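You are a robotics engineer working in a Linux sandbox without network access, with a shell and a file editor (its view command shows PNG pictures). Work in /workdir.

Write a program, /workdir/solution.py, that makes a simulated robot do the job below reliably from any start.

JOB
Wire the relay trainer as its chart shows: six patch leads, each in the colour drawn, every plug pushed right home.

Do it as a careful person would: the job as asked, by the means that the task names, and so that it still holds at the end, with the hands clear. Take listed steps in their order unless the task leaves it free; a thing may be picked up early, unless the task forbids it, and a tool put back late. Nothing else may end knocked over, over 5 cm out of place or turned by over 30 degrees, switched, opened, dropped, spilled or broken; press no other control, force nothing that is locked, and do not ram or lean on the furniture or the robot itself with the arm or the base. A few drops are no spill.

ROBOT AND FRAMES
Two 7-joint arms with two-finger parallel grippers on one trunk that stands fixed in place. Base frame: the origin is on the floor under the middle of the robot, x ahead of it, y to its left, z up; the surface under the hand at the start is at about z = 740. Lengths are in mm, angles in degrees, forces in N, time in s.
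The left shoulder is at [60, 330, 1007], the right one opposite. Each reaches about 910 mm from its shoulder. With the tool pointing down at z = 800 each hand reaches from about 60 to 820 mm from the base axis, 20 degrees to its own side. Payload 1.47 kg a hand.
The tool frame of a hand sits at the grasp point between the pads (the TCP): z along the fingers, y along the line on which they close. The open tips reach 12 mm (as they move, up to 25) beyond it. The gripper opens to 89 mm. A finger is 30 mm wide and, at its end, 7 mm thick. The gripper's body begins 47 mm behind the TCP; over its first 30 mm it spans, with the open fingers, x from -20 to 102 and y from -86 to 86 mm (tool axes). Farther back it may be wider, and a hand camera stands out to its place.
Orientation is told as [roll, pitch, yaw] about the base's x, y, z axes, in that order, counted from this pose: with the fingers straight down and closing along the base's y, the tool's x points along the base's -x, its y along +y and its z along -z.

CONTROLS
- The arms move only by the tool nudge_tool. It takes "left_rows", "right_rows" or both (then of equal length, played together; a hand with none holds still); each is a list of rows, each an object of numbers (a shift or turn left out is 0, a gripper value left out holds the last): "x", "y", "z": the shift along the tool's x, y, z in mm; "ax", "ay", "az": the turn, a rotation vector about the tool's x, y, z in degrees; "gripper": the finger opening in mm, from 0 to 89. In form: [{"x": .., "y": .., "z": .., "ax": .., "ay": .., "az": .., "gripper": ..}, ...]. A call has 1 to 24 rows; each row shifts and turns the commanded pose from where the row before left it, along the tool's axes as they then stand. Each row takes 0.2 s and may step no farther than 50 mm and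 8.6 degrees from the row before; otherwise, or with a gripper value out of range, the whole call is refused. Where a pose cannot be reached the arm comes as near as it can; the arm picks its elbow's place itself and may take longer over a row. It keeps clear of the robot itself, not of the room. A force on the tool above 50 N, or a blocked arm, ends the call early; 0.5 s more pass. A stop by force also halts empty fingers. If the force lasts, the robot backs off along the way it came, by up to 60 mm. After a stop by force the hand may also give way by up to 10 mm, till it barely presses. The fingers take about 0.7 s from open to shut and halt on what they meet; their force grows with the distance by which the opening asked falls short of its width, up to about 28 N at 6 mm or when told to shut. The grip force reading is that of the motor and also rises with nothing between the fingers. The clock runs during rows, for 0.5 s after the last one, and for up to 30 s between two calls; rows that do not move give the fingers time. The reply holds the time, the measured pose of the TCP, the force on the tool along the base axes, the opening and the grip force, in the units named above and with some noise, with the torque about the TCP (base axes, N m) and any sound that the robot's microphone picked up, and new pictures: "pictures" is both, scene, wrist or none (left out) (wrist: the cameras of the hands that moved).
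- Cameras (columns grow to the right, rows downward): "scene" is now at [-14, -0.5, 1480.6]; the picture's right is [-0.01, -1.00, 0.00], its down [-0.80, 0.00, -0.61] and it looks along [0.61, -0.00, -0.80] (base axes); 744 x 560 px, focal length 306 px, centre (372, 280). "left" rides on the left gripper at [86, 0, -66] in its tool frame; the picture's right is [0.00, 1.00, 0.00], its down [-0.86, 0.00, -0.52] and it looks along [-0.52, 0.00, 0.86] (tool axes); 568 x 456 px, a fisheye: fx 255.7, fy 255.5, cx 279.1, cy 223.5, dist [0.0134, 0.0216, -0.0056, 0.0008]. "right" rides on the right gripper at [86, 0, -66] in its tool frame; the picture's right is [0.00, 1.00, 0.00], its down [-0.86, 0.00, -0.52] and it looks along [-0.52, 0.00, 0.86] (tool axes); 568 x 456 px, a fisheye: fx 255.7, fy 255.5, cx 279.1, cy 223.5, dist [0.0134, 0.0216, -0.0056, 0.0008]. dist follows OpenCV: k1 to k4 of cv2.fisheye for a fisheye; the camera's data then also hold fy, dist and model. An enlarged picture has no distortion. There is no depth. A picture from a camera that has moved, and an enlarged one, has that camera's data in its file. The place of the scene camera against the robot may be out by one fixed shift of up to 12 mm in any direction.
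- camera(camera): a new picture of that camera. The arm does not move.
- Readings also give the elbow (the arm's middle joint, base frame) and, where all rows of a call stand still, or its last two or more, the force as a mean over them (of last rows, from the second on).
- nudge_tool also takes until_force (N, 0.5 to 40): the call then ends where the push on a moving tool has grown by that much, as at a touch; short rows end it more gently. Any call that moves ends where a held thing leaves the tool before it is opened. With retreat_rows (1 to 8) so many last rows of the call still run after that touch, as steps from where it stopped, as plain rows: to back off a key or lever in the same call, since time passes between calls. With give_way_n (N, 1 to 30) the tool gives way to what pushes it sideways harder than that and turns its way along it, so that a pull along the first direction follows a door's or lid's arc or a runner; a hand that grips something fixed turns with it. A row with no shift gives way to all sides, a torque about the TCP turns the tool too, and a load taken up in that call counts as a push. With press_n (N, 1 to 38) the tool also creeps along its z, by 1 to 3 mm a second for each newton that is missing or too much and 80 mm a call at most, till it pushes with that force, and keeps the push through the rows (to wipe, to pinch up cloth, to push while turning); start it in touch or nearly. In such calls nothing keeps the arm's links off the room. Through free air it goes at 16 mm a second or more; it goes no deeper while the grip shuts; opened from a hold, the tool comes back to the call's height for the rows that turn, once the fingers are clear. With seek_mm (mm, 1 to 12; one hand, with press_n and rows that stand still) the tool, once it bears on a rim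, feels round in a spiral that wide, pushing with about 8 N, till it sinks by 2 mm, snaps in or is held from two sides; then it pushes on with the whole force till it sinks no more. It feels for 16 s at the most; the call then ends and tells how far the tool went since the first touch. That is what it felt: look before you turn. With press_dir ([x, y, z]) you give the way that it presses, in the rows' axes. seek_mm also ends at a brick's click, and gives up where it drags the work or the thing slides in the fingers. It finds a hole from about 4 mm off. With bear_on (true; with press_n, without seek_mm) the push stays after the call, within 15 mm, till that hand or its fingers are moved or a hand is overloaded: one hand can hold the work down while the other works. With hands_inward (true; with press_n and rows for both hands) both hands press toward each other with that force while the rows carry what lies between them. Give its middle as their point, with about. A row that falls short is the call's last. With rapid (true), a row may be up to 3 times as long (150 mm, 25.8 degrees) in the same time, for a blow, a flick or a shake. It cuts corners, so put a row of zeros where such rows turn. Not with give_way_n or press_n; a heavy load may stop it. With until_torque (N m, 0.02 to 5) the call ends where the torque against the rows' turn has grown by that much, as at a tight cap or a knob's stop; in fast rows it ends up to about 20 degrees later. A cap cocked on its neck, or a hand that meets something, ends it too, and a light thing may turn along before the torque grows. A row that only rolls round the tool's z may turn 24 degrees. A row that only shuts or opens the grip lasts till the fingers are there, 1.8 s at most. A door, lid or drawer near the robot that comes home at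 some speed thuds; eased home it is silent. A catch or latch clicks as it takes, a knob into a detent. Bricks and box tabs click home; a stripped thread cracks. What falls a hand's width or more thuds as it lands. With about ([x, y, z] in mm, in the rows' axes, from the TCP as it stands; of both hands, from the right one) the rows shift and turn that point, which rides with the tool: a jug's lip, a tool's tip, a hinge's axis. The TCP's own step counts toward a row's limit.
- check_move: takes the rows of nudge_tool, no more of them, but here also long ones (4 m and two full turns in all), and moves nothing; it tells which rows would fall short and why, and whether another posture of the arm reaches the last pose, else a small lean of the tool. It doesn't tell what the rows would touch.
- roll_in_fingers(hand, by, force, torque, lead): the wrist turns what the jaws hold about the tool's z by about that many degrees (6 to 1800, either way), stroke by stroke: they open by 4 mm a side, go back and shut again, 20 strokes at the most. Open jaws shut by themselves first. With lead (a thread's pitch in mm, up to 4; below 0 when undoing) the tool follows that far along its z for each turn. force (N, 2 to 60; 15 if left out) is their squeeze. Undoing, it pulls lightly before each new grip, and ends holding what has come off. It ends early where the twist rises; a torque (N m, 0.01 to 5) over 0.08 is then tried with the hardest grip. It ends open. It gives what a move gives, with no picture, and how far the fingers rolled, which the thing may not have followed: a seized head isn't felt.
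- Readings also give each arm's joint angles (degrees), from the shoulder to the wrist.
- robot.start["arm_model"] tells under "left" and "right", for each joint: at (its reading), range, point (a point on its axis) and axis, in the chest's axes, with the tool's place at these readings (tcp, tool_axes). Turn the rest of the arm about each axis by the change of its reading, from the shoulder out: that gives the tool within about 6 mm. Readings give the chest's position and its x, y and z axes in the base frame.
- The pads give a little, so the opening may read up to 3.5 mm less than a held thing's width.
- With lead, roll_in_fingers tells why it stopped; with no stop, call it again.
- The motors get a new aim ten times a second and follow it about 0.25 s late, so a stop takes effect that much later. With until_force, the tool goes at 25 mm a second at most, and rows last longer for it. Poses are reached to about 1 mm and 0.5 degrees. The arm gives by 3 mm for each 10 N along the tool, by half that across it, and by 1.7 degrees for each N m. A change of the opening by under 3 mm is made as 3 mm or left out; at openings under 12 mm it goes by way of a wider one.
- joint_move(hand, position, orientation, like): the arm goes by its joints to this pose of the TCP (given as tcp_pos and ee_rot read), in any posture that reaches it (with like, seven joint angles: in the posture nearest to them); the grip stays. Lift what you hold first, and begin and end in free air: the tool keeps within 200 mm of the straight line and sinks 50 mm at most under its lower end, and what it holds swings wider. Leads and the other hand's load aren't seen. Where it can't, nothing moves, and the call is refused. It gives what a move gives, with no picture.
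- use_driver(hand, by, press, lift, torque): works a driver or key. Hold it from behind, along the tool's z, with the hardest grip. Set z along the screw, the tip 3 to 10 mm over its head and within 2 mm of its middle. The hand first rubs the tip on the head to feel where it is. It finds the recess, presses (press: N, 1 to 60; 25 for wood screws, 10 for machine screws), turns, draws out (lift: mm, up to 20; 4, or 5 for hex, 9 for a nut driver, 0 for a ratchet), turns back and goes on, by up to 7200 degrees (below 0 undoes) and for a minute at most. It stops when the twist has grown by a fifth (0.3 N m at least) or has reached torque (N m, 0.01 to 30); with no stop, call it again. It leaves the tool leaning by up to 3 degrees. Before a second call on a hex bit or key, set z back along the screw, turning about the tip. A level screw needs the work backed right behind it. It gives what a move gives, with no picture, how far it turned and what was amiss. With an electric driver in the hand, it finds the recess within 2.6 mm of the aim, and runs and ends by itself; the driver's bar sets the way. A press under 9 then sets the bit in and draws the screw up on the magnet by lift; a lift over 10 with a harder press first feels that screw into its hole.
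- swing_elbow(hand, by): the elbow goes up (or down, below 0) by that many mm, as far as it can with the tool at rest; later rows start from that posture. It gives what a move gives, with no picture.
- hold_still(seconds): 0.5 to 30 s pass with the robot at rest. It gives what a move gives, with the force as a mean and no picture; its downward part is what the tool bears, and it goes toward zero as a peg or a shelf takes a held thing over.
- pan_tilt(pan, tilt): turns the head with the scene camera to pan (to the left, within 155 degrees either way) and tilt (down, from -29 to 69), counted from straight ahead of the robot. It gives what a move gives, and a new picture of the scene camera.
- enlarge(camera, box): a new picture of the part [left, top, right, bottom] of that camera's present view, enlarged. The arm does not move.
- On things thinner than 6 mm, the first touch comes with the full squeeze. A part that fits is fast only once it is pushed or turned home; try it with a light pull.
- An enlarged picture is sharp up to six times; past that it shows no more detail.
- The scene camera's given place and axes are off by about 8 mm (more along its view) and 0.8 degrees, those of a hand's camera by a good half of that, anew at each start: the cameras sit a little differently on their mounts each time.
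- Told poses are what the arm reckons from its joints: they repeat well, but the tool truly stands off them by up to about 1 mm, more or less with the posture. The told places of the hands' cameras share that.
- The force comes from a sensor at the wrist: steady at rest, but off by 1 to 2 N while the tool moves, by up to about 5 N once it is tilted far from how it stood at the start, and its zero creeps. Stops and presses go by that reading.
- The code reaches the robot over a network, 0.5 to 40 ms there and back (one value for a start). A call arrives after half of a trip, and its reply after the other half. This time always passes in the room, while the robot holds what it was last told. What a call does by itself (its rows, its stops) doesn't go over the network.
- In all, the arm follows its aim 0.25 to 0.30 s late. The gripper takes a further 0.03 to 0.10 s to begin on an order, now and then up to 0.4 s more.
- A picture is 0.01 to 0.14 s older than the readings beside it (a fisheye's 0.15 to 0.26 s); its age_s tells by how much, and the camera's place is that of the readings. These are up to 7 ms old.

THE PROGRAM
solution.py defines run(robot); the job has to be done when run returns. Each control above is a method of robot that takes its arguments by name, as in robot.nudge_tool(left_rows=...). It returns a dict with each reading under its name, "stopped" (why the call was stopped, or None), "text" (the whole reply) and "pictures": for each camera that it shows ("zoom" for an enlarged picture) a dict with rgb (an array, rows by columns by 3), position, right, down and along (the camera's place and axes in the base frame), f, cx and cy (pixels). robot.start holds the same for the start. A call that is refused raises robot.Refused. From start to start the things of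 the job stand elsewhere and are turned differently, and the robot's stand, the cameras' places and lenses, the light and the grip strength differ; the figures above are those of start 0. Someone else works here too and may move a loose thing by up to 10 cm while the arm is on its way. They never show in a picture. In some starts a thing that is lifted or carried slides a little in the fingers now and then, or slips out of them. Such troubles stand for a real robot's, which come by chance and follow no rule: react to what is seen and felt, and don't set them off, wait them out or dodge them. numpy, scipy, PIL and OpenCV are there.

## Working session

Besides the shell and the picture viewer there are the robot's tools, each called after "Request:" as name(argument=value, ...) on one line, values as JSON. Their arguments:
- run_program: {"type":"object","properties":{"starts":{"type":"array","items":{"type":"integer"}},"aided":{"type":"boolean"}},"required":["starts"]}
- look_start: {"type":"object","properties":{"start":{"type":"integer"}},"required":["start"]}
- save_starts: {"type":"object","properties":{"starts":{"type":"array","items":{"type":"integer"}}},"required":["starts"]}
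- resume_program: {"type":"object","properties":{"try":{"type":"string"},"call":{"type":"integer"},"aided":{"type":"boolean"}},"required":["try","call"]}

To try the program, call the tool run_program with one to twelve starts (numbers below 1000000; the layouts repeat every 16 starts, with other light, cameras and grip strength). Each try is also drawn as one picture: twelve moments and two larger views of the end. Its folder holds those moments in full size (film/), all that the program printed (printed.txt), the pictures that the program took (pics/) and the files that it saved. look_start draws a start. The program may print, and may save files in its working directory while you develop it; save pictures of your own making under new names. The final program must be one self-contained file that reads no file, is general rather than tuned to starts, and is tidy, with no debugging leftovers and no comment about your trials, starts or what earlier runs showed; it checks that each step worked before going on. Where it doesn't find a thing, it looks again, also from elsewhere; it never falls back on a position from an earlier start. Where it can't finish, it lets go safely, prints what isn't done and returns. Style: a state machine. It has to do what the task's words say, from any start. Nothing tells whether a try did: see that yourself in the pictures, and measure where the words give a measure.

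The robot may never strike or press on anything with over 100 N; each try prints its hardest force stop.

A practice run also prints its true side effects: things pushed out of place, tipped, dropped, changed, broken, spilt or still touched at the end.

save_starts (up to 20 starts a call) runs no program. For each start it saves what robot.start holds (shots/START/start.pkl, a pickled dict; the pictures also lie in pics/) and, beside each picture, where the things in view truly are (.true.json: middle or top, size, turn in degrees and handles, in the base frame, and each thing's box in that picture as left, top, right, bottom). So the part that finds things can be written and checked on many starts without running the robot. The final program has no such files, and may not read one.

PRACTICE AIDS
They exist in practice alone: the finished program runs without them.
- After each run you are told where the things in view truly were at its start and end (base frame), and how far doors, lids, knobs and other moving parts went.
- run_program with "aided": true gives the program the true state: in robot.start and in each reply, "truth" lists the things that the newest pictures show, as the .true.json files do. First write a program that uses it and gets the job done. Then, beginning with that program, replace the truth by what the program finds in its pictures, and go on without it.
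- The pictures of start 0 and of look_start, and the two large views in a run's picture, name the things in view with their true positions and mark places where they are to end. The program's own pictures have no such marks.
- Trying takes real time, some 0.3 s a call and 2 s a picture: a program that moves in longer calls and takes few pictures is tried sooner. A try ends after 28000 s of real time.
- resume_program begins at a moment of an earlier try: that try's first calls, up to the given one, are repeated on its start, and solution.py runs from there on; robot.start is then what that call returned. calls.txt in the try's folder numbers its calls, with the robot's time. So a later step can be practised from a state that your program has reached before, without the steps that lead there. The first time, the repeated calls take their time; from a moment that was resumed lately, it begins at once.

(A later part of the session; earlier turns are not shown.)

```bash
cd /workdir/dev; cat src/6_plan.py
```

```text
# ---------------------------------------------------------------- the bench, and plans on it

@dataclass(eq=False)
class Plug:
    colour: str
    rod: Rod
    mate: "Plug" = None
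    socket: str = None
    home: bool = False
    disturbed: bool = False  # it may have moved since it was last seen
    put_off: int = 0


@dataclass(frozen=True)
class Style:
    """A way to pinch a lying plug with a corner of the pads. The hand leans over its camera's side,
    which is the cord's unless flipped, rolls round the plug and is skewed against it."""
    lean: float
    roll: float = 0
    skew: float = 0
    flip: bool = False

    @property
    def fit_to_plug_in(self):
        return not self.flip and 18 <= self.lean <= 28 and abs(self.roll) <= 6 and abs(self.skew) <= 30

    @property
    def opening(self):
        return 22 + 0.45 * abs(self.skew)

    @property
    def cost(self):
        if self.fit_to_plug_in:
            return abs(self.lean - 20) / 6 + abs(self.roll) / 3 + abs(self.skew) / 12
        return 14 + abs(self.lean) / 20 + abs(self.roll) / 4 + abs(self.skew) / 15


STYLES = [Style(*values) for values in itertools.chain(
    itertools.product((20, 26), (0, -6, 6), (0, -15, 15, -30, 30)),
    itertools.product((0, -12, 12, -24, 32, -36), (0, -8, 8, -15, 15), (0, -20, 20, -40, 40), (False, True)))]
CORD_STYLES = [Style(*values) for values in itertools.product((0, 12, -15, -30), (0, -15, 15, -30, 30),
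                                                              (0, -30, 30), (False, True))]


@dataclass
class Pinch:
    """A style applied to a plug: the tool's pose, the way in, and how the plug will be held.
    Applied to a cord, the real plug lies `overhang` ahead of the held one."""
    style: Style
    pose: Frame
    inwards: np.ndarray
    depth: float
    held: Rod
    overhang: float = 0.0

    @property
    def ready(self):
        return self.pose.shifted(-19 * self.inwards)

    @property
    def hover(self):
        return self.ready.shifted(65 * UP)


def make_pinch(rod, style, relief):
    ahead = -rod.axis if style.flip else rod.axis
    above = unit(UP - ahead * ahead[2])
    upright = (turn(above * style.skew) @ turn(ahead * style.roll)
               @ np.c_[-ahead, np.cross(above, ahead), -above])
    axes, inwards = upright @ turn([0, -style.lean, 0]), upright[:, 2]
    side, slope = (1 if style.lean >= 0 else -1), np.tan(np.radians(max(abs(style.lean), 1)))
    overlap = min(15, BODY_RADIUS * (1 / slope - slope) / 2)
    pivot = rod.middle - side * (14.5 - overlap) * ahead
    corner = pivot + side * overlap * upright[:, 0] + BODY_RADIUS * inwards
    pose = Frame(corner - axes @ [15 * side, 0, 25], axes)
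    blocked = max(0, -relief.gap(pose.out(finger_points(style.opening))).min()) / max(-inwards[2], 0.3)
    pose = pose.shifted(-blocked * inwards)
    turned = turn(above * style.skew)
    aligned = Rod(pivot + turned @ (rod.tip - pivot), turned @ rod.axis)
    return Pinch(style, pose, inwards, BODY_RADIUS - blocked, aligned.into(pose))


def plumb_pose(held, heading, tip):
    """The tool's pose, pointing to that azimuth, at which the held plug hangs plumb with its tip there."""
    axes = tool_axes(heading, 70)
    axes = Rotation.align_vectors([-UP], [axes @ held.axis])[0].as_matrix() @ axes
    return Frame(tip - axes @ held.tip, axes)


def lying_pose(held, rod):
    """The tool's pose at which the held plug lies about as the rod does, with the fingers no lower."""
    lean = np.clip(np.degrees(np.arctan(held.axis[2] / -held.axis[0])), -40, 28)
    axes = tool_axes(0, -lean)
    axes = turn(UP * (azimuth_of(rod.axis) - azimuth_of(axes @ held.axis))) @ axes
    pose = Frame(rod.middle - axes @ held.middle, axes)
    lowest = pose.out(np.concatenate([finger_points(13), held.rings(PROFILE[1:10])]))[:, 2].min()
    return pose.shifted((rod.middle[2] - BODY_RADIUS - lowest) * UP)


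class Bench:
    """What is known of the things on the table."""

    def __init__(self):
        self.panel = None
        self.chart = None
        self.plugs = []

    @property
    def table(self):
        return NOMINAL_TABLE if self.panel is None else self.panel.origin[2] + TABLE_LEVEL

    def floor_of(self, socket):
        return self.panel.out(SOCKETS[socket] + COLLAR_FLOOR * UP)

    def seated(self, socket):
        return Rod(self.floor_of(socket) - PIN_END * UP, -UP)

    def filled(self):
        return [plug.socket for plug in self.plugs if plug.socket]

    def loose(self, colour=None):
        return [plug for plug in self.plugs if not plug.socket and colour in (None, plug.colour)]

    def block(self, block):
        return self.panel.out(box_points(block[0:2], block[2:4], (PANEL_LEVEL, block[4]), 20))

    def chart_slices(self):
        """The chart's stand as upright blocks, each with its top."""
        for low, high in itertools.pairwise(range(-200, 121, 20)):
            face = self.chart.out([[low, -200, 0], [low, 200, 0]])
            yield (np.concatenate([face, face + 200 * direction(self.chart.yaw)]),
                   self.chart.out([high, 0, 0])[2])

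    def relief(self, margin, arcs=False, without=()):
        """Heights of things widened by the margin, and with `arcs` of the cords over the sockets."""
        relief = Relief(self.table)
        if self.panel is not None:
            for block in TRAINER_BLOCKS:
                relief.add(self.block(block), self.panel.origin[2] + block[4], margin)
        if self.chart is not None:
            for points, top in self.chart_slices():
                relief.add(points, top, margin + 12)
        for plug in self.plugs:
            if plug in without:
                continue
            if plug.socket:
                tail = self.seated(plug.socket).at(TAIL)
                relief.add(tail, tail[2] + (35 if arcs else 12), margin + (16 if arcs else BODY_RADIUS))
            else:
                ends = plug.rod.at(np.array([5, TAIL - 5]))
                relief.add(ends, ends[:, 2].max() + BODY_RADIUS, margin + BODY_RADIUS - 2)
        return relief

    def not_leads(self, view):
        """A mask of the picture's coloured things that are no loose leads."""
        things = [self.block(block) for block in TRAINER_BLOCKS[3:]]
        things += [Rod(self.floor_of(name), UP).rings([(0, 11.5)]) for name in ("+1", "+2", "-1", "-2")]
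        things += [self.seated(name).rings([(PIN_END, 10), (SHOULDER + 6, 10)]) for name in self.filled()]
        things += [self.chart.out(grid(np.arange(x, x + 41, 20), np.arange(y, y + 51, 25)).reshape(-1, 3))
                   for x in range(-195, 60, 40) for y in range(-200, 200, 50)]
        mask = np.zeros(view.rgb.shape[:2], np.uint8)
        for points in things:
            if view.frame.into(points)[:, 2].min() > 5:
                pixels = np.clip(view.project(points), -5000, 5000).astype(np.int32)
                cv2.fillConvexPoly(mask, cv2.convexHull(pixels), 1)
        return mask

    def table_grid(self, view, middle, reach):
        """Points 1 mm apart at the height of a lying plug, and where the view shows them freely."""
        points = grid(span(reach[0], 1.0), span(reach[1], 1.0)) + [*middle[:2], self.table + BODY_RADIUS]
        return points, view.shows(points) & (view.sample(points, self.not_leads(view)) == 0)

    def sight_plugs(self, view, colour, middle, reach):
        """The loose plugs of a colour that the view shows round a place, taken to lie flat."""
        rods = []
        for rod in spot_plugs(view, colour, *self.table_grid(view, middle, reach)):
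            eye, level = view.frame.origin, self.panel.origin[2] + PANEL_LEVEL + BODY_RADIUS
            on_panel = eye + (rod.middle - eye) * (level - eye[2]) / (rod.middle[2] - eye[2])
            if np.all(np.abs(self.panel.into(on_panel)[:2]) < [110, 180]):
                rod = Rod.around(on_panel, rod.axis)
            outline = body_outline(view, colour, rod)
            if outline is not None:
                rod, misfit = fit_plug([(view, outline)], rod, trust_height=True)
                evidence = tail_evidence(view, colour, rod)
                if misfit < 1.2 or abs(evidence) > 0.15:
                    rods.append(rod if evidence > 0 else rod.flipped())
        return rods

    def clearance(self, hand, relief, margin, held=None, anchor=None, leash=np.inf):
        """A test of postures: the arm and what it holds keep off the relief, and the held plug's
        tail stays within `leash` of the anchor."""
        points = np.concatenate([finger_points(40), hand_points(40)]
                                + ([held.at(np.arange(0.0, 60, 10))] if held else []))

        def allowed(joints):
            positions, axes, _, _ = hand.arm.forward(joints)
            good = relief.gap(carried_along(positions, axes, points)).min(1) > margin
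            if anchor is not None:
                good &= distance(positions + axes @ held.at(TAIL), anchor) < leash
            return good & (hand.arm.link_gap(joints, relief) > margin)
        return allowed

    def pinches(self, hand, plug, rod, styles):
        """The ways in which this hand can pinch a plug lying there, as (cost, pinch, joints at hover)."""
        tight, wide = (self.relief(margin, without=[plug]) for margin in (1.5, 8))
        options = []
        for style in styles:
            pinch = make_pinch(rod, style, tight)
            body = pinch.pose.out(hand_points(style.opening))
            if pinch.depth > (4.2 if style.fit_to_plug_in else 1.5) and tight.gap(body).min() > 4:
                snug = min(wide.gap(body).min() - 8, wide.gap(pinch.pose.out(finger_points(style.opening))).min() + 4)
                options.append((style.cost + 2.5 * (snug < 0), pinch))
        if not options:
            return []
        joints, index = hand.arm.postures([pinch.pose for _, pinch in options], hand.joints)
        if not len(index):
            return []
        hovers = [options[i][1].hover for i in index]
        raised, reached = hand.arm.solve(np.array([pose.origin for pose in hovers]),
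                                         np.array([pose.axes for pose in hovers]), joints, rounds=10)
        good = reached & (hand.arm.link_gap(joints, wide) > 10) & (np.abs(raised - joints).max(1) < 45)
        costs = hand.arm.strain(joints) + trip(hand.joints, raised)
        return sorted(((options[i][0] + cost, options[i][1], hover)
                       for i, cost, hover in zip(index[good], costs[good], raised[good])),
                      key=lambda option: option[0])

    def approaches(self, hand, plug, held, socket):
        """The ways in which this hand can put the held plug into the socket, as (cost, heading, joints)."""
        tight, wide = (self.relief(margin, arcs=margin > 5, without=[plug]) for margin in (2, 6))
        points = np.concatenate([hand_points(24), finger_points(24) + [3, 0, 0]])
        options = []
        for heading in self.panel.yaw + np.arange(-60, 61, 10):
            pose = plumb_pose(held, heading, self.seated(socket).tip + 2 * UP)
            if tight.gap(pose.out(points)).min() > 0:
                crowded = np.mean(wide.gap(pose.out(points)) < 0)
                options.append((abs(heading - self.panel.yaw) / 30 + min(100 * crowded, 3), heading, pose))
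        if not options:
            return []
        joints, index = hand.arm.postures([pose for *_, pose in options], hand.joints)
        if not len(index):
            return []
        good = hand.arm.link_gap(joints, wide) > 5
        costs = hand.arm.strain(joints) + trip(hand.joints, joints)
        return sorted(((options[i][0] + cost, options[i][1], posture)
                       for i, cost, posture in zip(index[good], costs[good], joints[good])),
                      key=lambda option: option[0])


    def lookouts(self, point, aside):
        """Poses from which the hand camera, `aside` of a point, has it in the free half of its picture."""
        return [Frame(np.r_[(point + aside - 70 * direction(side))[:2], self.table + height], tool_axes(side, 10))
                for height in (165, 230) for side in range(0, 360, 45)]

    def resting_places(self, plug, socket, now):
        """Open places for a plug, the best first. Its cord, coming from the socket, would turn
        it with the pin pointing away."""
        goal, crowded = self.floor_of(socket), self.relief(25, arcs=True, without=[plug])
        options = []
        for x, y, azimuth in lattice(range(-280, 81, 30), range(-360, 361, 30), range(0, 360, 30)):
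            rod = Rod.around(self.panel.out([x, y, TABLE_LEVEL + BODY_RADIUS]), direction(azimuth))
            if (rod.middle[0] > NEAREST_PLACE and distance(rod.at(TAIL), goal) < SLACK_SPAN
                    and crowded.gap(rod.at(np.arange(-5.0, 90, 10))).min() > 0):
                from_trainer = np.hypot(max(abs(x) - 110, 0), max(abs(y) - 180, 0))
                options.append((distance(rod.middle, now.middle) / 200 + (1 - rod.axis @ now.axis) / 2
                                + 1 - rod.axis @ unit((rod.middle - goal) * [1, 1, 0])
                                + max(0, 150 - from_trainer) / 40 + max(0, rod.middle[0] - 680) / 25, rod))
        return [rod for _, rod in sorted(options, key=lambda option: option[0])]
```

```bash
cd /workdir/dev; cat src/7_job.py
```

```text
# ---------------------------------------------------------------- the job

class Stuck(Exception):
    """What is being tried keeps failing."""


class Job:
    """The state machine. Each state is a method that returns the next state, or None at the end."""
    SETBACKS = 14  # so many are borne before a plug is put off,
    ROUNDS = 2     # and so often it is taken up

    def __init__(self, robot):
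        self.robot = robot
        self.hands = [Hand(robot, "left"), Hand(robot, "right")]
        self.bench = Bench()
        self.scene_error = np.zeros(6)
        self.panel_map = None
        self.wiring = []
        self.hand = None       # the hand at work,
        self.plug = None       # the plug that it works on,
        self.socket = None     # and where that belongs
        self.pinch = None
        self.held = None       # the plug's rod in the tool's frame while it is held
        self.heading = None    # the azimuth to which the fingers point at the socket
        self.target = None     # the mouth of the socket's bore
        self.setbacks = 0
        self.fumbles = 0       # failed pinches since the plug was last laid anew

    def run(self):
        state = self.find_trainer
        while state:
            try:
                state = state()
            except Stuck as reason:
                print(f"Stuck: {reason}.")
                state = self.put_off if self.plug and state != self.put_off else None
        self.finish()

    def setback(self, what):
        self.setbacks += 1
        if self.setbacks > self.SETBACKS:
            raise Stuck(what)

    # ---- moving about

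    def go(self, hand, joints):
        """Take the arm to a posture, clear of everything, and a held plug no farther from its mate
        than need be. False where there is no way."""
        held, anchor, leashes = self.held if hand is self.hand else None, None, (np.inf, np.inf)
        if held:
            mate = self.plug.mate
            anchor = mate.rod.at(TAIL)
            need = max(distance(pose.out(held.at(TAIL)), anchor) for pose in (hand.pose, hand.arm.pose(joints)))
            leashes = (max(SLACK_SPAN - self.pinch.overhang, need + 15),
                       max(CORD_SPAN - self.pinch.overhang, need + 5) if mate.socket else np.inf)
        for margin, leash in (14, leashes[0]), (14, leashes[1]), (6, leashes[1]):
            relief = self.bench.relief(margin, arcs=margin > 10, without=[self.plug] if held else [])
            allowed = self.bench.clearance(hand, relief, margin / 2, held, anchor, leash)
            route = hand.arm.route(hand.joints, joints, allowed, stray=70 if held else 150)
            if route:
                return hand.travel(route)
        return False

    def go_to(self, hand, *poses):
        """Take the tool to the most convenient of these poses that is in free air."""
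        joints, index = hand.arm.postures(poses, hand.joints)
        if not len(joints):
            return False
        free = self.bench.clearance(hand, self.bench.relief(10, arcs=True), 5)(joints)
        costs = hand.arm.strain(joints) + trip(hand.joints, joints) + index / 16
        return any(self.go(hand, posture) for posture in joints[free][np.argsort(costs[free])[:6]])

    def park(self, hand):
        if not hand.parked:
            pose = Frame(np.array([380.0, hand.sign * 600, 1000]), tool_axes(0, 0))
            if not self.go_to(hand, pose):
                hand.shift(60 * UP, until_force=10)
                if not self.go_to(hand, pose):
                    raise Stuck(f"the {hand.side} arm cannot get out of the way")
            hand.parked = True

    def take_turn(self, hand):
        for other in self.hands:
            if other is not hand:
                self.park(other)
        self.hand = hand

    def hands_for(self, plug):
        """Both hands, the one on the plug's side first."""
        y = plug.rod.middle[1] - self.bench.panel.origin[1] / 2
        return sorted(self.hands, key=lambda hand: -hand.sign * y - 120 * (hand is self.hand))

    def go_over_plug(self, aside):
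        """Bring a hand's camera over the plug and so far aside; False where neither gets there."""
        for hand in self.hands_for(self.plug):
            self.take_turn(hand)
            if self.go_to(hand, *self.bench.lookouts(self.plug.rod.middle, aside)):
                return True
        return False

    # ---- looking

    def scene(self, points=None):
        """A picture of the scene camera, enlarged round the points if there are any."""
        view = View(self.robot.camera(camera="scene")["pictures"]["scene"], np.eye(3), self.scene_error)
        return view if points is None else self.scene_zoom(view, points)

    def scene_zoom(self, view, points):
        reply = self.robot.enlarge(camera="scene", box=view.box_round(points, least=62))
        return View(reply["pictures"]["zoom"], np.eye(3), self.scene_error)

    def track_panel(self, view):
        """Update the trainer's place from a view; gives how far it has moved, or None if unseen."""
        old = self.bench.panel
        new = self.panel_map.locate(view, old, 8)
        if new is None:
            new = self.panel_map.locate(view, old, 125)
            new = new and self.panel_map.locate(view, new, 8)
        if new is None:
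            return None
        self.bench.panel = new
        corners = [SOCKETS["+1"], SOCKETS["X2"]]
        return distance(new.out(corners), old.out(corners)).max()

    def update_plugs(self, rods):
        """Match rods that were seen to the loose plugs of the present colour. False where none
        was taken for the present plug."""
        plugs = self.bench.loose(self.plug.colour)
        options = list(rods) + [None] * len(plugs)

        def cost(plug, rod):
            return 300 ** 2 if rod is None else distance(plug.rod.middle, rod.middle) ** 2
        order = min(itertools.permutations(options, len(plugs)), key=lambda order: sum(map(cost, plugs, order)))
        for plug, rod in zip(plugs, order):
            if rod is not None:
                plug.rod, plug.disturbed = rod, False
        return order[plugs.index(self.plug)] is not None

    def sees_plug(self):
        """Look with the hand's camera, and note where the trainer and the plugs at hand are."""
        view = self.hand.look()
        self.track_panel(view)
        return self.update_plugs(self.bench.sight_plugs(view, self.plug.colour, self.plug.rod.middle, (260, 260)))

    # ---- states: getting to know the bench

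    def find_trainer(self):
        for hand in self.hands:
            self.park(hand)
        planes = [Frame(np.array([620, 0, NOMINAL_TABLE - TABLE_LEVEL]), turn(UP * yaw))
                  for yaw in range(-44, 45, 2)]
        for pan, tilt in (None, None), (0, 45), (20, 45), (-20, 45), (0, 32), (0, 58):
            if pan is not None:
                self.robot.pan_tilt(pan=pan, tilt=tilt)
            view = self.scene()
            score, panel = find_socket_field(view, planes, (250, 400))
            chart_score, chart = find_socket_field(view, list(chart_planes()), (90, 300))
            if min(score, chart_score) > 0.6:
                self.bench.panel, self.bench.chart = panel, chart
                return self.calibrate
        raise Stuck("the trainer and its chart are not to be seen")

    def calibrate(self):
        """Find each hand camera's error, and the panel's exact place, from views of the sockets."""
        bench, views, panels = self.bench, [], []
        for hand in self.hands[::-1]:
            self.take_turn(hand)
            side, own = hand.sign, []
            for offset, camera_side, pitch in (([-50, side * 110, 135], -side * 90, 0), ([-130, 0, 150], 0, 0),
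                                               ([-60, -side * 20, 125], side * 90, -10),
                                               ([-70, side * 20, 95], -side * 25, 65)):
                if self.go_to(hand, Frame(bench.panel.out(offset), tool_axes(camera_side, pitch))):
                    own.append(hand.look())
            error, panel, counts, misfit = fit_panel(own, bench.panel, hand.error, move_panel=True)
            if sum(count >= 4 for count in counts) < 3 or misfit > 1.5:
                self.setback("the sockets cannot be made out")
                return self.find_trainer
            hand.error, bench.panel = error, panel
            views += [view.corrected(error) for view in own]
            panels.append(panel)
        if distance(panels[0].origin, panels[1].origin) > 4:
            views = views[-len(own):]
        else:
            bench.panel = Frame((panels[0].origin + panels[1].origin) / 2, panel.axes)
        self.panel_map = PanelMap(views, bench.panel)
        return self.read_chart

    def read_chart(self):
        bench = self.bench
        self.park(self.hand)
        view = self.scene()
        close = self.scene_zoom(view, bench.block(TRAINER_BLOCKS[0]))
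        error, _, counts, misfit = fit_panel([close], bench.panel, self.scene_error, move_panel=False)
        if counts[0] >= 6 and misfit < 1.5:
            self.scene_error = error
        _, rough = find_socket_field(view.corrected(self.scene_error), list(chart_planes()), (90, 300))
        close = self.scene_zoom(view, rough.out(grid([-130, 40], [-205, 205])))
        _, bench.chart = find_socket_field(close, [
            Frame(rough.origin + [x, 0, 0], turn(UP * yaw) @ rough.axes)
            for x in range(-20, 21, 10) for yaw in range(-6, 7, 2)], (30, 30))
        flat = flatten_chart(close, bench.chart)
        self.wiring = flat and read_wiring(*flat)
        if not self.wiring:
            self.setback("the chart cannot be read")
            self.robot.pan_tilt(pan=float(azimuth_of(rough.origin)) + 5 * (self.setbacks % 3 - 1), tilt=42)
            return self.read_chart
        return self.find_leads

    def scene_plugs(self):
        """All loose plugs that the scene camera shows, by colour, and a view of the whole table."""
        bench, view = self.bench, self.scene()
        found = {colour: [] for colour in COLOURS}
        middle = bench.panel.out([-30, 0, TABLE_LEVEL])
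        for side in (1, -1):
            centre, reach = middle + [0, side * 240, 0], (310, 290)
            close = self.scene_zoom(view, centre + grid([-reach[0], reach[0]], [-reach[1], reach[1]]) * 0.85)
            for colour, rods in found.items():
                rods += [rod for rod in bench.sight_plugs(close, colour, centre, reach)
                         if all(distance(rod.middle, other.middle) > 10 for other in rods)]
        return found, view

    def find_leads(self):
        bench = self.bench
        found, view = self.scene_plugs()
        points, usable = bench.table_grid(view, bench.panel.origin, (420, 720))
        bench.plugs = []
        for colour, rods in found.items():
            wanted = sum(link[0] == colour for link in self.wiring)
            if len(rods) < 2 * wanted:
                self.setback(f"not all {colour} plugs are to be seen")
                self.robot.pan_tilt(pan=8 * (self.setbacks % 3 - 1), tilt=44 + 6 * (self.setbacks % 2))
                return self.find_leads
            costs = cord_distances(view, points, usable, colour, rods)
            order = min(itertools.permutations(range(len(rods)), 2 * wanted),
                        key=lambda order: costs[order[::2], order[1::2]].sum())
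            for a, b in zip(order[::2], order[1::2]):
                first, second = Plug(colour, rods[a]), Plug(colour, rods[b])
                first.mate, second.mate = second, first
                bench.plugs += [first, second]
        return self.choose

    # ---- states: getting hold of a plug

    def open_tasks(self):
        """The plugs that may be next, as (rank, plug, socket). A lead is finished before the next is
        begun, and the back row comes first, since the hand reaches over the front row."""
        bench, filled = self.bench, self.bench.filled()
        tasks = [((0, 0, 0), plug.mate, other) for _, *ends in self.wiring for end, other in (ends, ends[::-1])
                 for plug in bench.plugs if plug.socket == end and other not in filled]

        def way(plug, socket):
            return distance(plug.rod.middle, bench.floor_of(socket))

        for colour in COLOURS:
            links = [ends for own, *ends in self.wiring if own == colour and set(ends).isdisjoint(filled)]
            leads = [plug for plug in bench.loose(colour)
                     if not plug.mate.socket and tuple(plug.rod.middle) < tuple(plug.mate.rod.middle)]
            order = min(itertools.permutations(leads, len(links)), key=lambda order: sum(
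                way(plug, end) ** 2 for plug, ends in zip(order, links) for end in ends))
            for lead, ends in zip(order, links):
                for plug in lead, lead.mate:
                    rank = (1, -sum(SOCKETS[end][0] for end in ends), self.hands_for(lead)[0] is not self.hand)
                    tasks.append((rank, plug, min(ends, key=lambda end: way(plug.mate, end))))
        return tasks

    def choose(self):
        tasks = [task for task in self.open_tasks() if task[1].put_off < self.ROUNDS]
        self.plug, self.setbacks, self.fumbles = None, 0, 0
        if not tasks:
            return self.inspect
        _, self.plug, self.socket = min(tasks, key=lambda task: (task[1].put_off, task[0]))
        return self.find_plug if self.plug.disturbed else self.reach_plug

    def find_plug(self):
        """Look down on where the plug was, from outside the trainer at first and then from elsewhere."""
        outwards = azimuth_of(self.plug.rod.middle - self.bench.panel.origin)
        aside = direction(outwards + 100 * self.setbacks) * min(30 + 15 * self.setbacks, 100)
        if self.go_over_plug(aside) and self.sees_plug():
            return self.reach_plug
        self.setback(f"a {self.plug.colour} plug is not to be found")
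        return self.search_plug

    def search_plug(self):
        """Look over the whole table with the scene camera."""
        for hand in self.hands:
            self.park(hand)
        found, _ = self.scene_plugs()
        self.update_plugs(found[self.plug.colour])
        return self.find_plug

    def hover_over(self, ways):
        """Bring a hand over the best pinch that it can get to. `ways` lists them for a hand."""
        options = []
        for rank, hand in enumerate(self.hands_for(self.plug)):
            if not options or options[0][0] > 10:
                options += [(cost + 3 * rank, hand, pinch, joints) for cost, pinch, joints in ways(hand)[:8]]
        for _, hand, pinch, joints in sorted(options, key=lambda option: option[0]):
            self.take_turn(hand)
            if self.go(hand, joints):
                self.pinch = pinch
                return True
        return False

    def reach_plug(self):
        """Bring a hand over the plug, and see from there that it lies where it was thought to."""
        plug, expected = self.plug, self.plug.rod
        if self.fumbles >= 2 or not self.hover_over(lambda hand: self.bench.pinches(hand, plug, expected, STYLES)):
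            return self.pinch_cord
        if not self.sees_plug():
            self.setback(f"a {plug.colour} plug is not to be found")
            return self.find_plug
        if distance(plug.rod.middle, expected.middle) > 12 or plug.rod.axis @ expected.axis < 0.98:
            self.setback(f"a {plug.colour} plug does not lie still")
            return self.reach_plug
        return self.pinch_plug

    def pinch_plug(self):
        """Measure the plug from close by and pick it up."""
        bench, hand, plug, style = self.bench, self.hand, self.plug, self.pinch.style
        far = hand.last_look[0]
        ready = make_pinch(plug.rod, style, bench.relief(1.5, without=[plug])).ready
        if hand.glide(ready.shifted(25 * UP), ready, step=18, opening=style.opening):
            close = hand.zoom(plug.rod.rings([(-15, 25), (TAIL + 15, 25)]))
            rod, share = measure_lying_plug([far, close], plug.colour, plug.rod)
            if share > 0.5:
                plug.rod = rod
                if self.pick_up(make_pinch(rod, style, bench.relief(1.5, without=[plug]))):
                    return self.carry if style.fit_to_plug_in else self.lay_aside
        hand.glide(self.pinch.hover)
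        self.fumbles += 1
        self.setback(f"a {plug.colour} plug cannot be picked up")
        return self.find_plug

    def pinch_cord(self):
        """Where the fingers cannot get at the plug, take its cord, as seen from several sides."""
        bench, plug, views = self.bench, self.plug, []
        outwards = azimuth_of(plug.rod.middle - bench.panel.origin)
        for bearing in -60, 0, 60, 180:
            if self.go_over_plug(80 * direction(outwards + bearing + 25 * self.setbacks) - 60 * plug.rod.axis):
                views.append(self.hand.look())
        self.fumbles = 0
        self.setback(f"a {plug.colour} plug cannot be got at")
        if len(views) < 3:
            return self.find_plug
        path, seen = trace_cord(views, plug.colour, plug.rod)

        def ways(hand):
            options = []
            for at in range(5, len(path) - 2, 3):
                if seen[at - 2:at + 3].min() >= 3 and (not options or at < 18):
                    stretch = Rod.around(path[at - 1:at + 2].mean(0), unit(path[at - 2] - path[at + 2]))
                    for cost, pinch, joints in bench.pinches(hand, plug, stretch, CORD_STYLES):
                        pinch.overhang = distance(path[1:at + 1], path[:at]).sum() + TAIL - BODY_MIDDLE
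                        options.append((cost - 10 + at / 4 - pinch.depth / 2, pinch, joints))
            return sorted(options, key=lambda option: option[0])

        if self.hover_over(ways):
            ready = self.pinch.ready
            if (self.hand.glide(ready.shifted(25 * UP), ready, step=18, opening=self.pinch.style.opening)
                    and self.pick_up(self.pinch)):
                return self.lay_aside
            self.hand.glide(self.pinch.hover)
        return self.find_plug

    def pick_up(self, pinch):
        """From the ready pose, feel down to the pinch, close and lift. False where nothing is held."""
        hand, self.pinch = self.hand, pinch
        self.plug.disturbed = self.plug.mate.disturbed = True
        hand.glide(pinch.pose.shifted(-17 * pinch.inwards))
        hand.glide(pinch.pose.shifted(3 * pinch.inwards), step=3, until_force=3)
        short = (pinch.pose.origin - hand.pose.origin) @ pinch.inwards
        if short < 2.5:
            hand.grip(0, wait=2)
            if self.holding():
                self.held = Rod(pinch.held.tip + short * pinch.inwards @ pinch.pose.axes, pinch.held.axis)
                hand.shift(70 * UP, step=14)
                if self.holding():
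                    return True
            self.held = None
            hand.grip(pinch.style.opening)
        return False

    def holding(self):
        least, most = (1.2, 7.5) if self.pinch.overhang else (10.5, 14.5)
        return least < self.hand.opening < most

    def lost_plug(self):
        """The plug has slipped out: open the fingers and look for it below."""
        hand, plug = self.hand, self.plug
        plug.rod = Rod.around(np.r_[hand.pose.origin[:2], self.bench.table + BODY_RADIUS], direction(0))
        self.held, plug.socket, plug.disturbed = None, None, True
        hand.grip(24, wait=1)
        hand.shift(40 * UP, until_force=10)
        self.setback(f"a {plug.colour} plug keeps slipping away")
        return self.find_plug

    def set_down(self):
        """Put what is held on an open place, and let go. False where none can be reached."""
        bench, hand, plug, overhang = self.bench, self.hand, self.plug, self.pinch.overhang
        free = bench.relief(8, arcs=True, without=[plug])
        for rod in bench.resting_places(plug, plug.mate.socket or self.socket, self.held.out(hand.pose))[:150]:
            pose = lying_pose(self.held, Rod(rod.at(overhang), rod.axis))
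            if (free.gap(pose.out(hand_points(30))).min() > 6 and free.gap(pose.out(finger_points(30))).min() > -3
                    and self.go_to(hand, pose.shifted(75 * UP))):
                break
        else:
            return False
        if self.holding():
            hand.glide(pose.shifted(14 * UP), step=16)
            hand.shift(-25 * UP, step=3, until_force=3)
        plug.rod, self.held = rod, None
        hand.grip(26, wait=1)
        hand.shift(70 * UP)
        return True

    def lay_aside(self):
        """Put the plug where it can be taken in the way that plugging in needs."""
        if not self.set_down():
            raise Stuck(f"there is no room to take a {self.plug.colour} plug anew")
        self.fumbles = 0
        self.setback(f"a {self.plug.colour} plug cannot be taken well")
        return self.find_plug

    def put_off(self):
        """Let go of the plug that makes trouble, and turn to the others."""
        if self.held and not self.set_down():
            self.hand.shift(-200 * UP, step=5, until_force=3)
            self.held = None
            self.hand.grip(26, wait=1)
            self.hand.shift(70 * UP)
        self.plug.put_off += 1
        self.plug.disturbed = True
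        return self.choose

    # ---- states: plugging in

    def carry(self):
        """Take the plug to where it hangs near its socket, with the socket in view."""
        bench, hand, plug = self.bench, self.hand, self.plug
        floor = bench.floor_of(self.socket)
        allowed = bench.clearance(hand, bench.relief(8, arcs=True, without=[plug]), 2, self.held)
        for _, self.heading, joints in bench.approaches(hand, plug, self.held, self.socket)[:8]:
            across = direction(self.heading + 90)
            across *= np.sign(across @ (plug.mate.rod.middle - floor))
            poses = [plumb_pose(self.held, self.heading, floor + 42 * across - 30 * direction(self.heading) + rise * UP)
                     for rise in range(35, 110, 12)]
            postures, reached = hand.arm.solve(np.array([pose.origin for pose in poses]), poses[0].axes,
                                               [joints] * len(poses), rounds=10)
            postures = postures[reached & allowed(postures)]
            arrived = len(postures) and self.go(hand, postures[0])
            if not self.holding():
                return self.lost_plug
            if arrived:
                return self.aim
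        return self.lay_aside

    def aim(self):
        """See where the socket is and how the plug sits in the fingers."""
        bench, hand = self.bench, self.hand
        moved = self.track_panel(hand.look())
        close = hand.zoom(self.held.out(hand.pose).rings([(-8, 16), (TAIL + 8, 16)]))
        held, share = measure_held_plug(close, self.plug.colour, hand.pose, self.held)
        if share < 0.5:
            self.setback("the plug cannot be made out between the fingers")
            return self.lay_aside
        turned, self.held = held.axis @ self.held.axis < 0.995, held
        if turned or moved is not None and moved > 10:
            self.setback("the plug or the trainer does not keep its place")
            return self.carry
        self.target = bench.floor_of(self.socket)
        return self.start_plug

    def depth(self):
        """How far the held plug's tip is below the mouth of the bore."""
        return self.target[2] - self.held.out(self.hand.pose).tip[2]

    def plumb_over(self, along, across, rise):
        offset = along * direction(self.heading) + across * direction(self.heading + 90) + rise * UP
        return plumb_pose(self.held, self.heading, self.target + offset)

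    def start_plug(self):
        """Touch the collar with the pin to learn its height, then feel for the bore and lower the pin
        into it, far enough for the plug to stand."""
        hand, hand.sounds = self.hand, ""
        hand.glide(self.plumb_over(0, 5.5, max(-self.depth(), 10)), self.plumb_over(0, 5.5, 7), step=12)
        hand.shift(-15 * UP, step=2, until_force=3)
        if abs(self.depth()) < 6.5:
            now = self.held.out(hand.pose)
            sight = now.tip - hand.pose.out(HAND_CAMERA)
            self.held = Rod(now.tip + sight * self.depth() / sight[2], now.axis).into(hand.pose)
            for along, across in PECKS:
                if not self.holding():
                    break
                hand.glide(hand.pose.shifted((self.depth() + 3.5) * UP), self.plumb_over(along, across, 3.5))
                hand.shift(-11 * UP, step=2, until_force=3)
                if self.depth() > 0.9:
                    hand.press(9, rows=7)
                    if self.depth() > 4.5 and self.holding():
                        return self.seat_plug
        if not self.holding():
            return self.lost_plug
        hand.shift(35 * UP, step=12)
        self.setback(f"the bore of socket {self.socket} cannot be found")
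        return self.carry

    def seat_plug(self):
        """Let go, close the fingers on the sleeve above the plug's shoulder, and push it home."""
        hand, plug = self.hand, self.plug
        shoulder = self.held.out(hand.pose).tip + SHOULDER * UP
        self.held, plug.socket, plug.rod = None, self.socket, self.bench.seated(self.socket)
        axes = tool_axes(self.heading, 70)
        for rise in 7, 10.5, 3.5:
            pose = Frame(shoulder + rise * UP - axes @ FINGER_EDGE, axes)
            hand.grip(24, wait=1)
            hand.glide(pose, step=12)
            hand.glide(pose)
            hand.grip(0, wait=1)
            if 4.5 < hand.opening < 10:
                hand.press(38, rows=14)
                proud = hand.pose.out(FINGER_EDGE)[2] - plug.rod.at(SHOULDER)[2]
                plug.home = "snap" in hand.sounds
                print(f"   proud {proud:.1f} home {plug.home}")
                hand.press(2, rows=6)
                break
        hand.grip(24, wait=1)
        lifted = hand.pose.shifted(14 * UP)
        back = lifted.shifted(-36 * direction(self.heading))
        hand.glide(lifted, back, back.shifted(55 * UP), step=14)
        return self.choose

    # ---- states: the end

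    def inspect(self):
        return None

    def finish(self):
        for hand in self.hands:
            try:
                self.park(hand)
            except Stuck as reason:
                print(f"Not done: {reason}.")
        done = {plug.socket for plug in self.bench.plugs if plug.home}
        if not self.wiring:
            print("Not done: no lead is plugged in.")
        for colour, *ends in self.wiring or []:
            if not done.issuperset(ends):
                print(f"Not done: the {colour} lead from {ends[0]} to {ends[1]}.")


def run(robot):
    Job(robot).run()
```

```bash
cd /workdir/dev; cat debug.py build.sh log.sh brief.sh mont.py crop.py dbg.py exp_head.py; ls /workdir /workdir/tries 2>/dev/null | head -80
```

```text
# ======================= development recorder (not part of the final program)
import pickle as _pk, time as _tm, functools as _ft, traceback as _tb, warnings as _w
_w.filterwarnings('ignore')
np.set_printoptions(precision=1, suppress=True, linewidth=200)
class _Rec:
    def __init__(s, r):
        s.r = r; s.start = r.start; s.Refused = r.Refused; s.n = 0; s.job = None; s.state = ''; s.truth = None; s.t = 0
    def __getattr__(s, name):
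        def f(**k):
            s.n += 1
            try: rep = getattr(s.r, name)(**k)
            except s.r.Refused as e:
                print(f'   #{s.n} {name} REFUSED {str(e)[:200]} {np.array(k.get("position",0))} {np.array(k.get("like",0))}'); raise
            s.t = rep.get('time_s', s.t)
            h = k.get('hand') or ('left' if 'left_rows' in k else 'right' if 'right_rows' in k else None)
            if h:
                opt = {a: b for a, b in k.items() if a in ('until_force', 'press_n')}
                heard = [l for l in rep['text'].split('\n') if l.startswith('heard')]
                q = np.round(rep[h + '_joint angles']).astype(int).tolist() if name == 'joint_move' else ''
                dq = int(np.abs(np.array(k['like']) - rep[h + '_joint angles']).max()) if 'like' in k else ''
                print(f"   #{s.n} {name[:5]} {h[0]} t{s.t:.0f} {rep[h+'_tcp_pos']} F{rep[h+'_force']} w{rep[h+'_gripper_width']} {'d%.1f' % (s.job.target[2] - s.job.held.out(Frame(np.array(rep[h+'_tcp_pos']), s.job.hand.pose.axes)).tip[2]) if s.state == 'start_plug' and s.job.held else ''} {opt or ''} {q} {dq} {heard or ''} {(rep['stopped'] or '')[:90]}")
            if rep.get('pictures'):
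                s.truth = rep.get('truth')
                j = s.job; b = j.bench
                snap = dict(state=s.state, call=name, args=k, reply=rep, poses={h.side: (h.pose.origin, h.pose.axes) for h in j.hands}, errors={h.side: h.error for h in j.hands}, scene_error=j.scene_error,
                            panel=b.panel and (b.panel.origin, b.panel.axes), chart=b.chart and (b.chart.origin, b.chart.axes),
                            plugs=[(p.colour, p.rod.tip, p.rod.axis, p.socket) for p in b.plugs],
                            plug=b.plugs.index(j.plug) if j.plug in b.plugs else None, socket=j.socket,
                            held=j.held and (j.held.tip, j.held.axis), hand=j.hand and j.hand.side)
                _pk.dump(snap, open(f'p{s.n:03d}_{s.state}.pkl', 'wb'))
            return rep
        return f
def _say(rod): return f'mid{rod.at(29.5)} az{azimuth_of(rod.axis):.0f} el{elevation_of(rod.axis):.0f}'
def _wrap(name):
    orig = getattr(Job, name)
    @_ft.wraps(orig)
    def g(self):
        R = self.robot; R.state = name; c0 = _tm.process_time()
        print(f'> {name}', (self.plug.colour, self.socket, _say(self.plug.rod)) if self.plug and name in ('find_plug', 'reach_plug', 'pinch_cord', 'pinch_plug', 'lay_aside') else '')
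        nxt = orig(self)
        if name == 'calibrate': print('  err', [h.error.round(2).tolist() for h in self.hands], self.bench.panel.origin, self.bench.panel.yaw)
        if name == 'read_chart': print('  ', self.wiring, self.scene_error, self.bench.chart.origin, self.bench.chart.yaw)
        if name == 'find_leads': print('  ', '; '.join(p.colour[0] + _say(p.rod) for p in self.bench.plugs))
        if name in ('reach_plug', 'pinch_cord') and self.pinch: print('  ', self.pinch.style, f'depth {self.pinch.depth:.1f} over {self.pinch.overhang:.0f}')
        if self.held and name in ('aim',): print('   held', self.held.tip, self.held.axis.round(3).tolist(), 'now', _say(self.held.out(self.hand.pose)), 'target', self.target)
        if R.truth and self.plug and name in ('find_plug', 'reach_plug', 'pinch_plug', 'aim'):
            ref = self.held.out(self.hand.pose).at(29.5) if self.held and name == 'aim' else self.plug.rod.at(29.5)
            T = R.truth['things'] if isinstance(R.truth, dict) else R.truth
            T = [t for t in T if t['name'] == self.plug.colour + ' plug']
            if T:
                t = min(T, key=lambda t: distance(t['centre'], ref)); print('   truth', t['centre'], t.get('tilt'), 'est-truth', ref - t['centre'])
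        if _tm.process_time() - c0 > 4: print(f'   cpu {_tm.process_time() - c0:.0f}')
        return nxt
    setattr(Job, name, g)
for _n, _f in list(vars(Job).items()):
    if callable(_f) and _f.__code__.co_argcount == 1 and _n not in ('run', 'holding', 'scene_plugs', 'depth', 'open_tasks', 'sees_plug', 'set_down'): _wrap(_n)
_sb = Job.setback
def _setback(self, what):
    print('  !! setback', self.setbacks, what); _sb(self, what)
Job.setback = _setback
Job.SETBACKS = 8; Job.ROUNDS = 1
def _spy(name):
    orig = globals()[name]
    def g(*a, **k):
        r = orig(*a, **k); print(f'   {name} {_say(r[0])} share {r[1]:.2f}'); return r
    globals()[name] = g
_spy('measure_lying_plug'); _spy('measure_held_plug')
def run(robot):
    R = _Rec(robot); R.job = Job(R); t = _tm.time()
    try: R.job.run()
    except Exception: print(_tb.format_exc())
    print('END calls', R.n, 'sim', R.t, 'real', round(_tm.time() - t))
#!/bin/bash
# build.sh [debug-file] -> solution.py ; dev/lib.py is the importable copy
cd /workdir/dev
cat src/[0-9]_*.py > lib.py
if [ -n "$1" ]; then cat lib.py "$@" > ../solution.py; else cp lib.py ../solution.py; fi
python3 -m py_compile ../solution.py && wc -l lib.py
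#!/bin/bash
# log.sh RUN [from] [to]
sed -e 's/stopped in row \([0-9]*\)[^:]*: the force on the tool changed.*/T\1/' -e "s/{'until_force': \([0-9]*\)}/uf\1/; s/{'press_n': \([0-9]*\)}/pn\1/; s/, / /g; s/  */ /g; s/nudge/n/; s/joint /j /" /workdir/runs/$1*/printed.txt | cut -c1-${W:-150} | sed -n "${2:-1},${3:-9999}p"
#!/bin/bash
for r in "$@"; do echo "=== $(basename /workdir/runs/$r*)"; /workdir/dev/log.sh $r | grep -E '^> (find_plug|reach_plug|pinch_cord|lay_aside|lost|search|put_off)|!!|proud|Stuck|Not done|REFUSED|END|Error|File|limit|blocked|heard|Style|cpu' | grep -v "heard: snap'\]" ; done
from dbg import *
# mont.py RUN cols width n n n ... (or RUN:n)
r=sys.argv[1]; cols=int(sys.argv[2]); w=int(sys.argv[3]); ims=[]
for a in sys.argv[4:]:
    if ':' in a: r,a=a.split(':')
    if '-' in a:
        lo,hi=map(int,a.split('-')); fs=[f for f in sorted(glob.glob(rundir(r)+'/p*.pkl')) if lo<=int(os.path.basename(f)[1:].split('_')[0])<=hi]
    else: fs=glob.glob(rundir(r)+f'/p{int(a):03d}_*.pkl')
    for f in fs:
        s=Snap(f); im=s.view.rgb[...,::-1]; k=w/im.shape[1]; im=cv2.resize(im,None,fx=k,fy=k,interpolation=cv2.INTER_AREA if k<1 else cv2.INTER_CUBIC)
        cv2.putText(im,os.path.basename(f)[1:-4],(3,14),0,.5,(0,255,0),1); ims.append(im)
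sheet(ims,cols)
from dbg import *
# crop.py cols size RUN:n:socket|x,y,z:half ...
cols=int(sys.argv[1]); size=int(sys.argv[2]); ims=[]
for a in sys.argv[3:]:
    r,n,w,half=a.split(':'); s=snap(r,int(n)); v=s.view
    p=s.bench.floor_of(w)+20*UP if w in SOCKETS else (s.P.rod.middle if w=='P' else np.array(list(map(float,w.split(',')))))
    c=v.project(p); k=size/2/(float(half)*v.pixels_per_mm(p))
    im=cv2.warpAffine(v.rgb,np.c_[k*np.eye(2),size/2-k*c],(size,size),flags=cv2.INTER_CUBIC)[...,::-1].copy()
    cv2.putText(im,a,(3,14),0,.45,(0,255,0),1); ims.append(im)
sheet(ims,cols)
import pickle,glob,time,sys,os
from lib import *
np.set_printoptions(precision=2,suppress=True,linewidth=180)
class Snap:
    def __init__(s,f):
        d=pickle.load(open(f,'rb')); s.__dict__.update(d); s.f=f
        cam=d['args'].get('camera','scene'); pic=list(d['reply']['pictures'].values())[0]
        s.tool=Frame(*d['poses'][cam]) if cam!='scene' else None
        s.view=View(pic,np.eye(3),d['scene_error']) if cam=='scene' else View(pic,s.tool.axes,d['errors'][cam])
        s.bench=b=Bench(); b.panel=d['panel'] and Frame(*d['panel']); b.chart=d['chart'] and Frame(*d['chart'])
        b.plugs=[Plug(c,Rod(t,a),socket=k) for c,t,a,k in d['plugs']]
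        for i,p in enumerate(b.plugs): p.mate=b.plugs[i^1]
        s.P=None if d['plug'] is None else b.plugs[d['plug']]
        s.H=d['held'] and Rod(*d['held'])
        T=d['reply'].get('truth') or []; s.T=T['things'] if isinstance(T,dict) else T
    def true(s,rod,colour=None):
        T=[t for t in s.T if t['name']==(colour or s.P.colour)+' plug']
        if not T: return None
        t=min(T,key=lambda t:distance(t['centre'],rod.at(29.5))); return rod.at(29.5)-t['centre'],t.get('tilt')
def rundir(r): return glob.glob(f'/workdir/runs/{r}*')[0]
def snap(r,n): return Snap(glob.glob(rundir(r)+f'/p{n:03d}_*.pkl')[0])
def snaps(r,state='',call=None):
    for f in sorted(glob.glob(rundir(r)+f'/p*_{state}*.pkl')):
        s=Snap(f)
        if call is None or s.call==call: yield s
def say(rod): return f'mid{rod.at(29.5)} az{azimuth_of(rod.axis):.1f} el{elevation_of(rod.axis):.1f}'
def overlay(view,rod,held=False,size=420,half=45,text=''):
    c=view.project(rod.middle); k=size/2/(half*view.pixels_per_mm(rod.middle))
    im=cv2.warpAffine(view.rgb,np.c_[k*np.eye(2),size/2-k*c],(size,size),flags=cv2.INTER_CUBIC)[...,::-1].copy()
    for p in (view.project(plug_edges(rod,view.frame.origin,held)[0])-c)*k+size/2: cv2.circle(im,(int(p[0]*8),int(p[1]*8)),8,(0,255,0),-1,cv2.LINE_AA,3)
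    cv2.putText(im,text,(3,14),0,.45,(255,255,255),1)
    return im
def sheet(ims,cols=4):
    h=max(i.shape[0] for i in ims);w=max(i.shape[1] for i in ims)
    ims=[np.pad(i,((0,h-i.shape[0]),(0,w-i.shape[1]),(0,0))) for i in ims]
    while len(ims)%cols: ims.append(np.zeros_like(ims[0]))
    cv2.imwrite('/workdir/v/m.png',np.vstack([np.hstack(ims[i:i+cols]) for i in range(0,len(ims),cols)]))
import numpy as np
from scipy.spatial.transform import Rotation
np.set_printoptions(precision=2, suppress=True, linewidth=200)
TD=np.diag([-1.,1,-1]); UP=np.array([0,0,1.])
class H:
    def __init__(s,r,side): s.r=r; s.side=side; s.rep=r.start; s.show('start')
    def g(s,n): return np.array(s.rep[s.side+'_'+n],float)
    @property
    def R(s): return Rotation.from_euler('xyz',s.g('ee_rot'),degrees=True).as_matrix()@TD
    def show(s,t):
        print(t,s.g('tcp_pos'),s.g('ee_rot'),'F',s.g('force'),'T',s.g('torque'),'w',s.g('gripper_width'),[l for l in s.rep['text'].split('\n') if l.startswith('heard')],(s.rep['stopped'] or '')[:70])
    def n(s,t,rows,**k): s.rep=s.r.nudge_tool(**{s.side+'_rows':rows},**k); s.show(t)
    def rows(s,vs): return [dict(zip('xyz',map(float,np.array(v,float)@s.R))) for v in vs]
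    def press(s,t,f,vs,**k): s.n(t,s.rows(vs),press_n=f,press_dir=list(map(float,-UP@s.R)),**k)
    def truth(s):
        T=s.r.camera(camera=s.side).get('truth'); T=T['things'] if isinstance(T,dict) else T
        print('   ',[(t['centre'],t.get('tilt')) for t in T if 'plug' in t['name'] and t['centre'][2]>790])
Z=[0,0,0]
/workdir:
__pycache__
dev
pics
runs
shots
solution.py
start0
v
```

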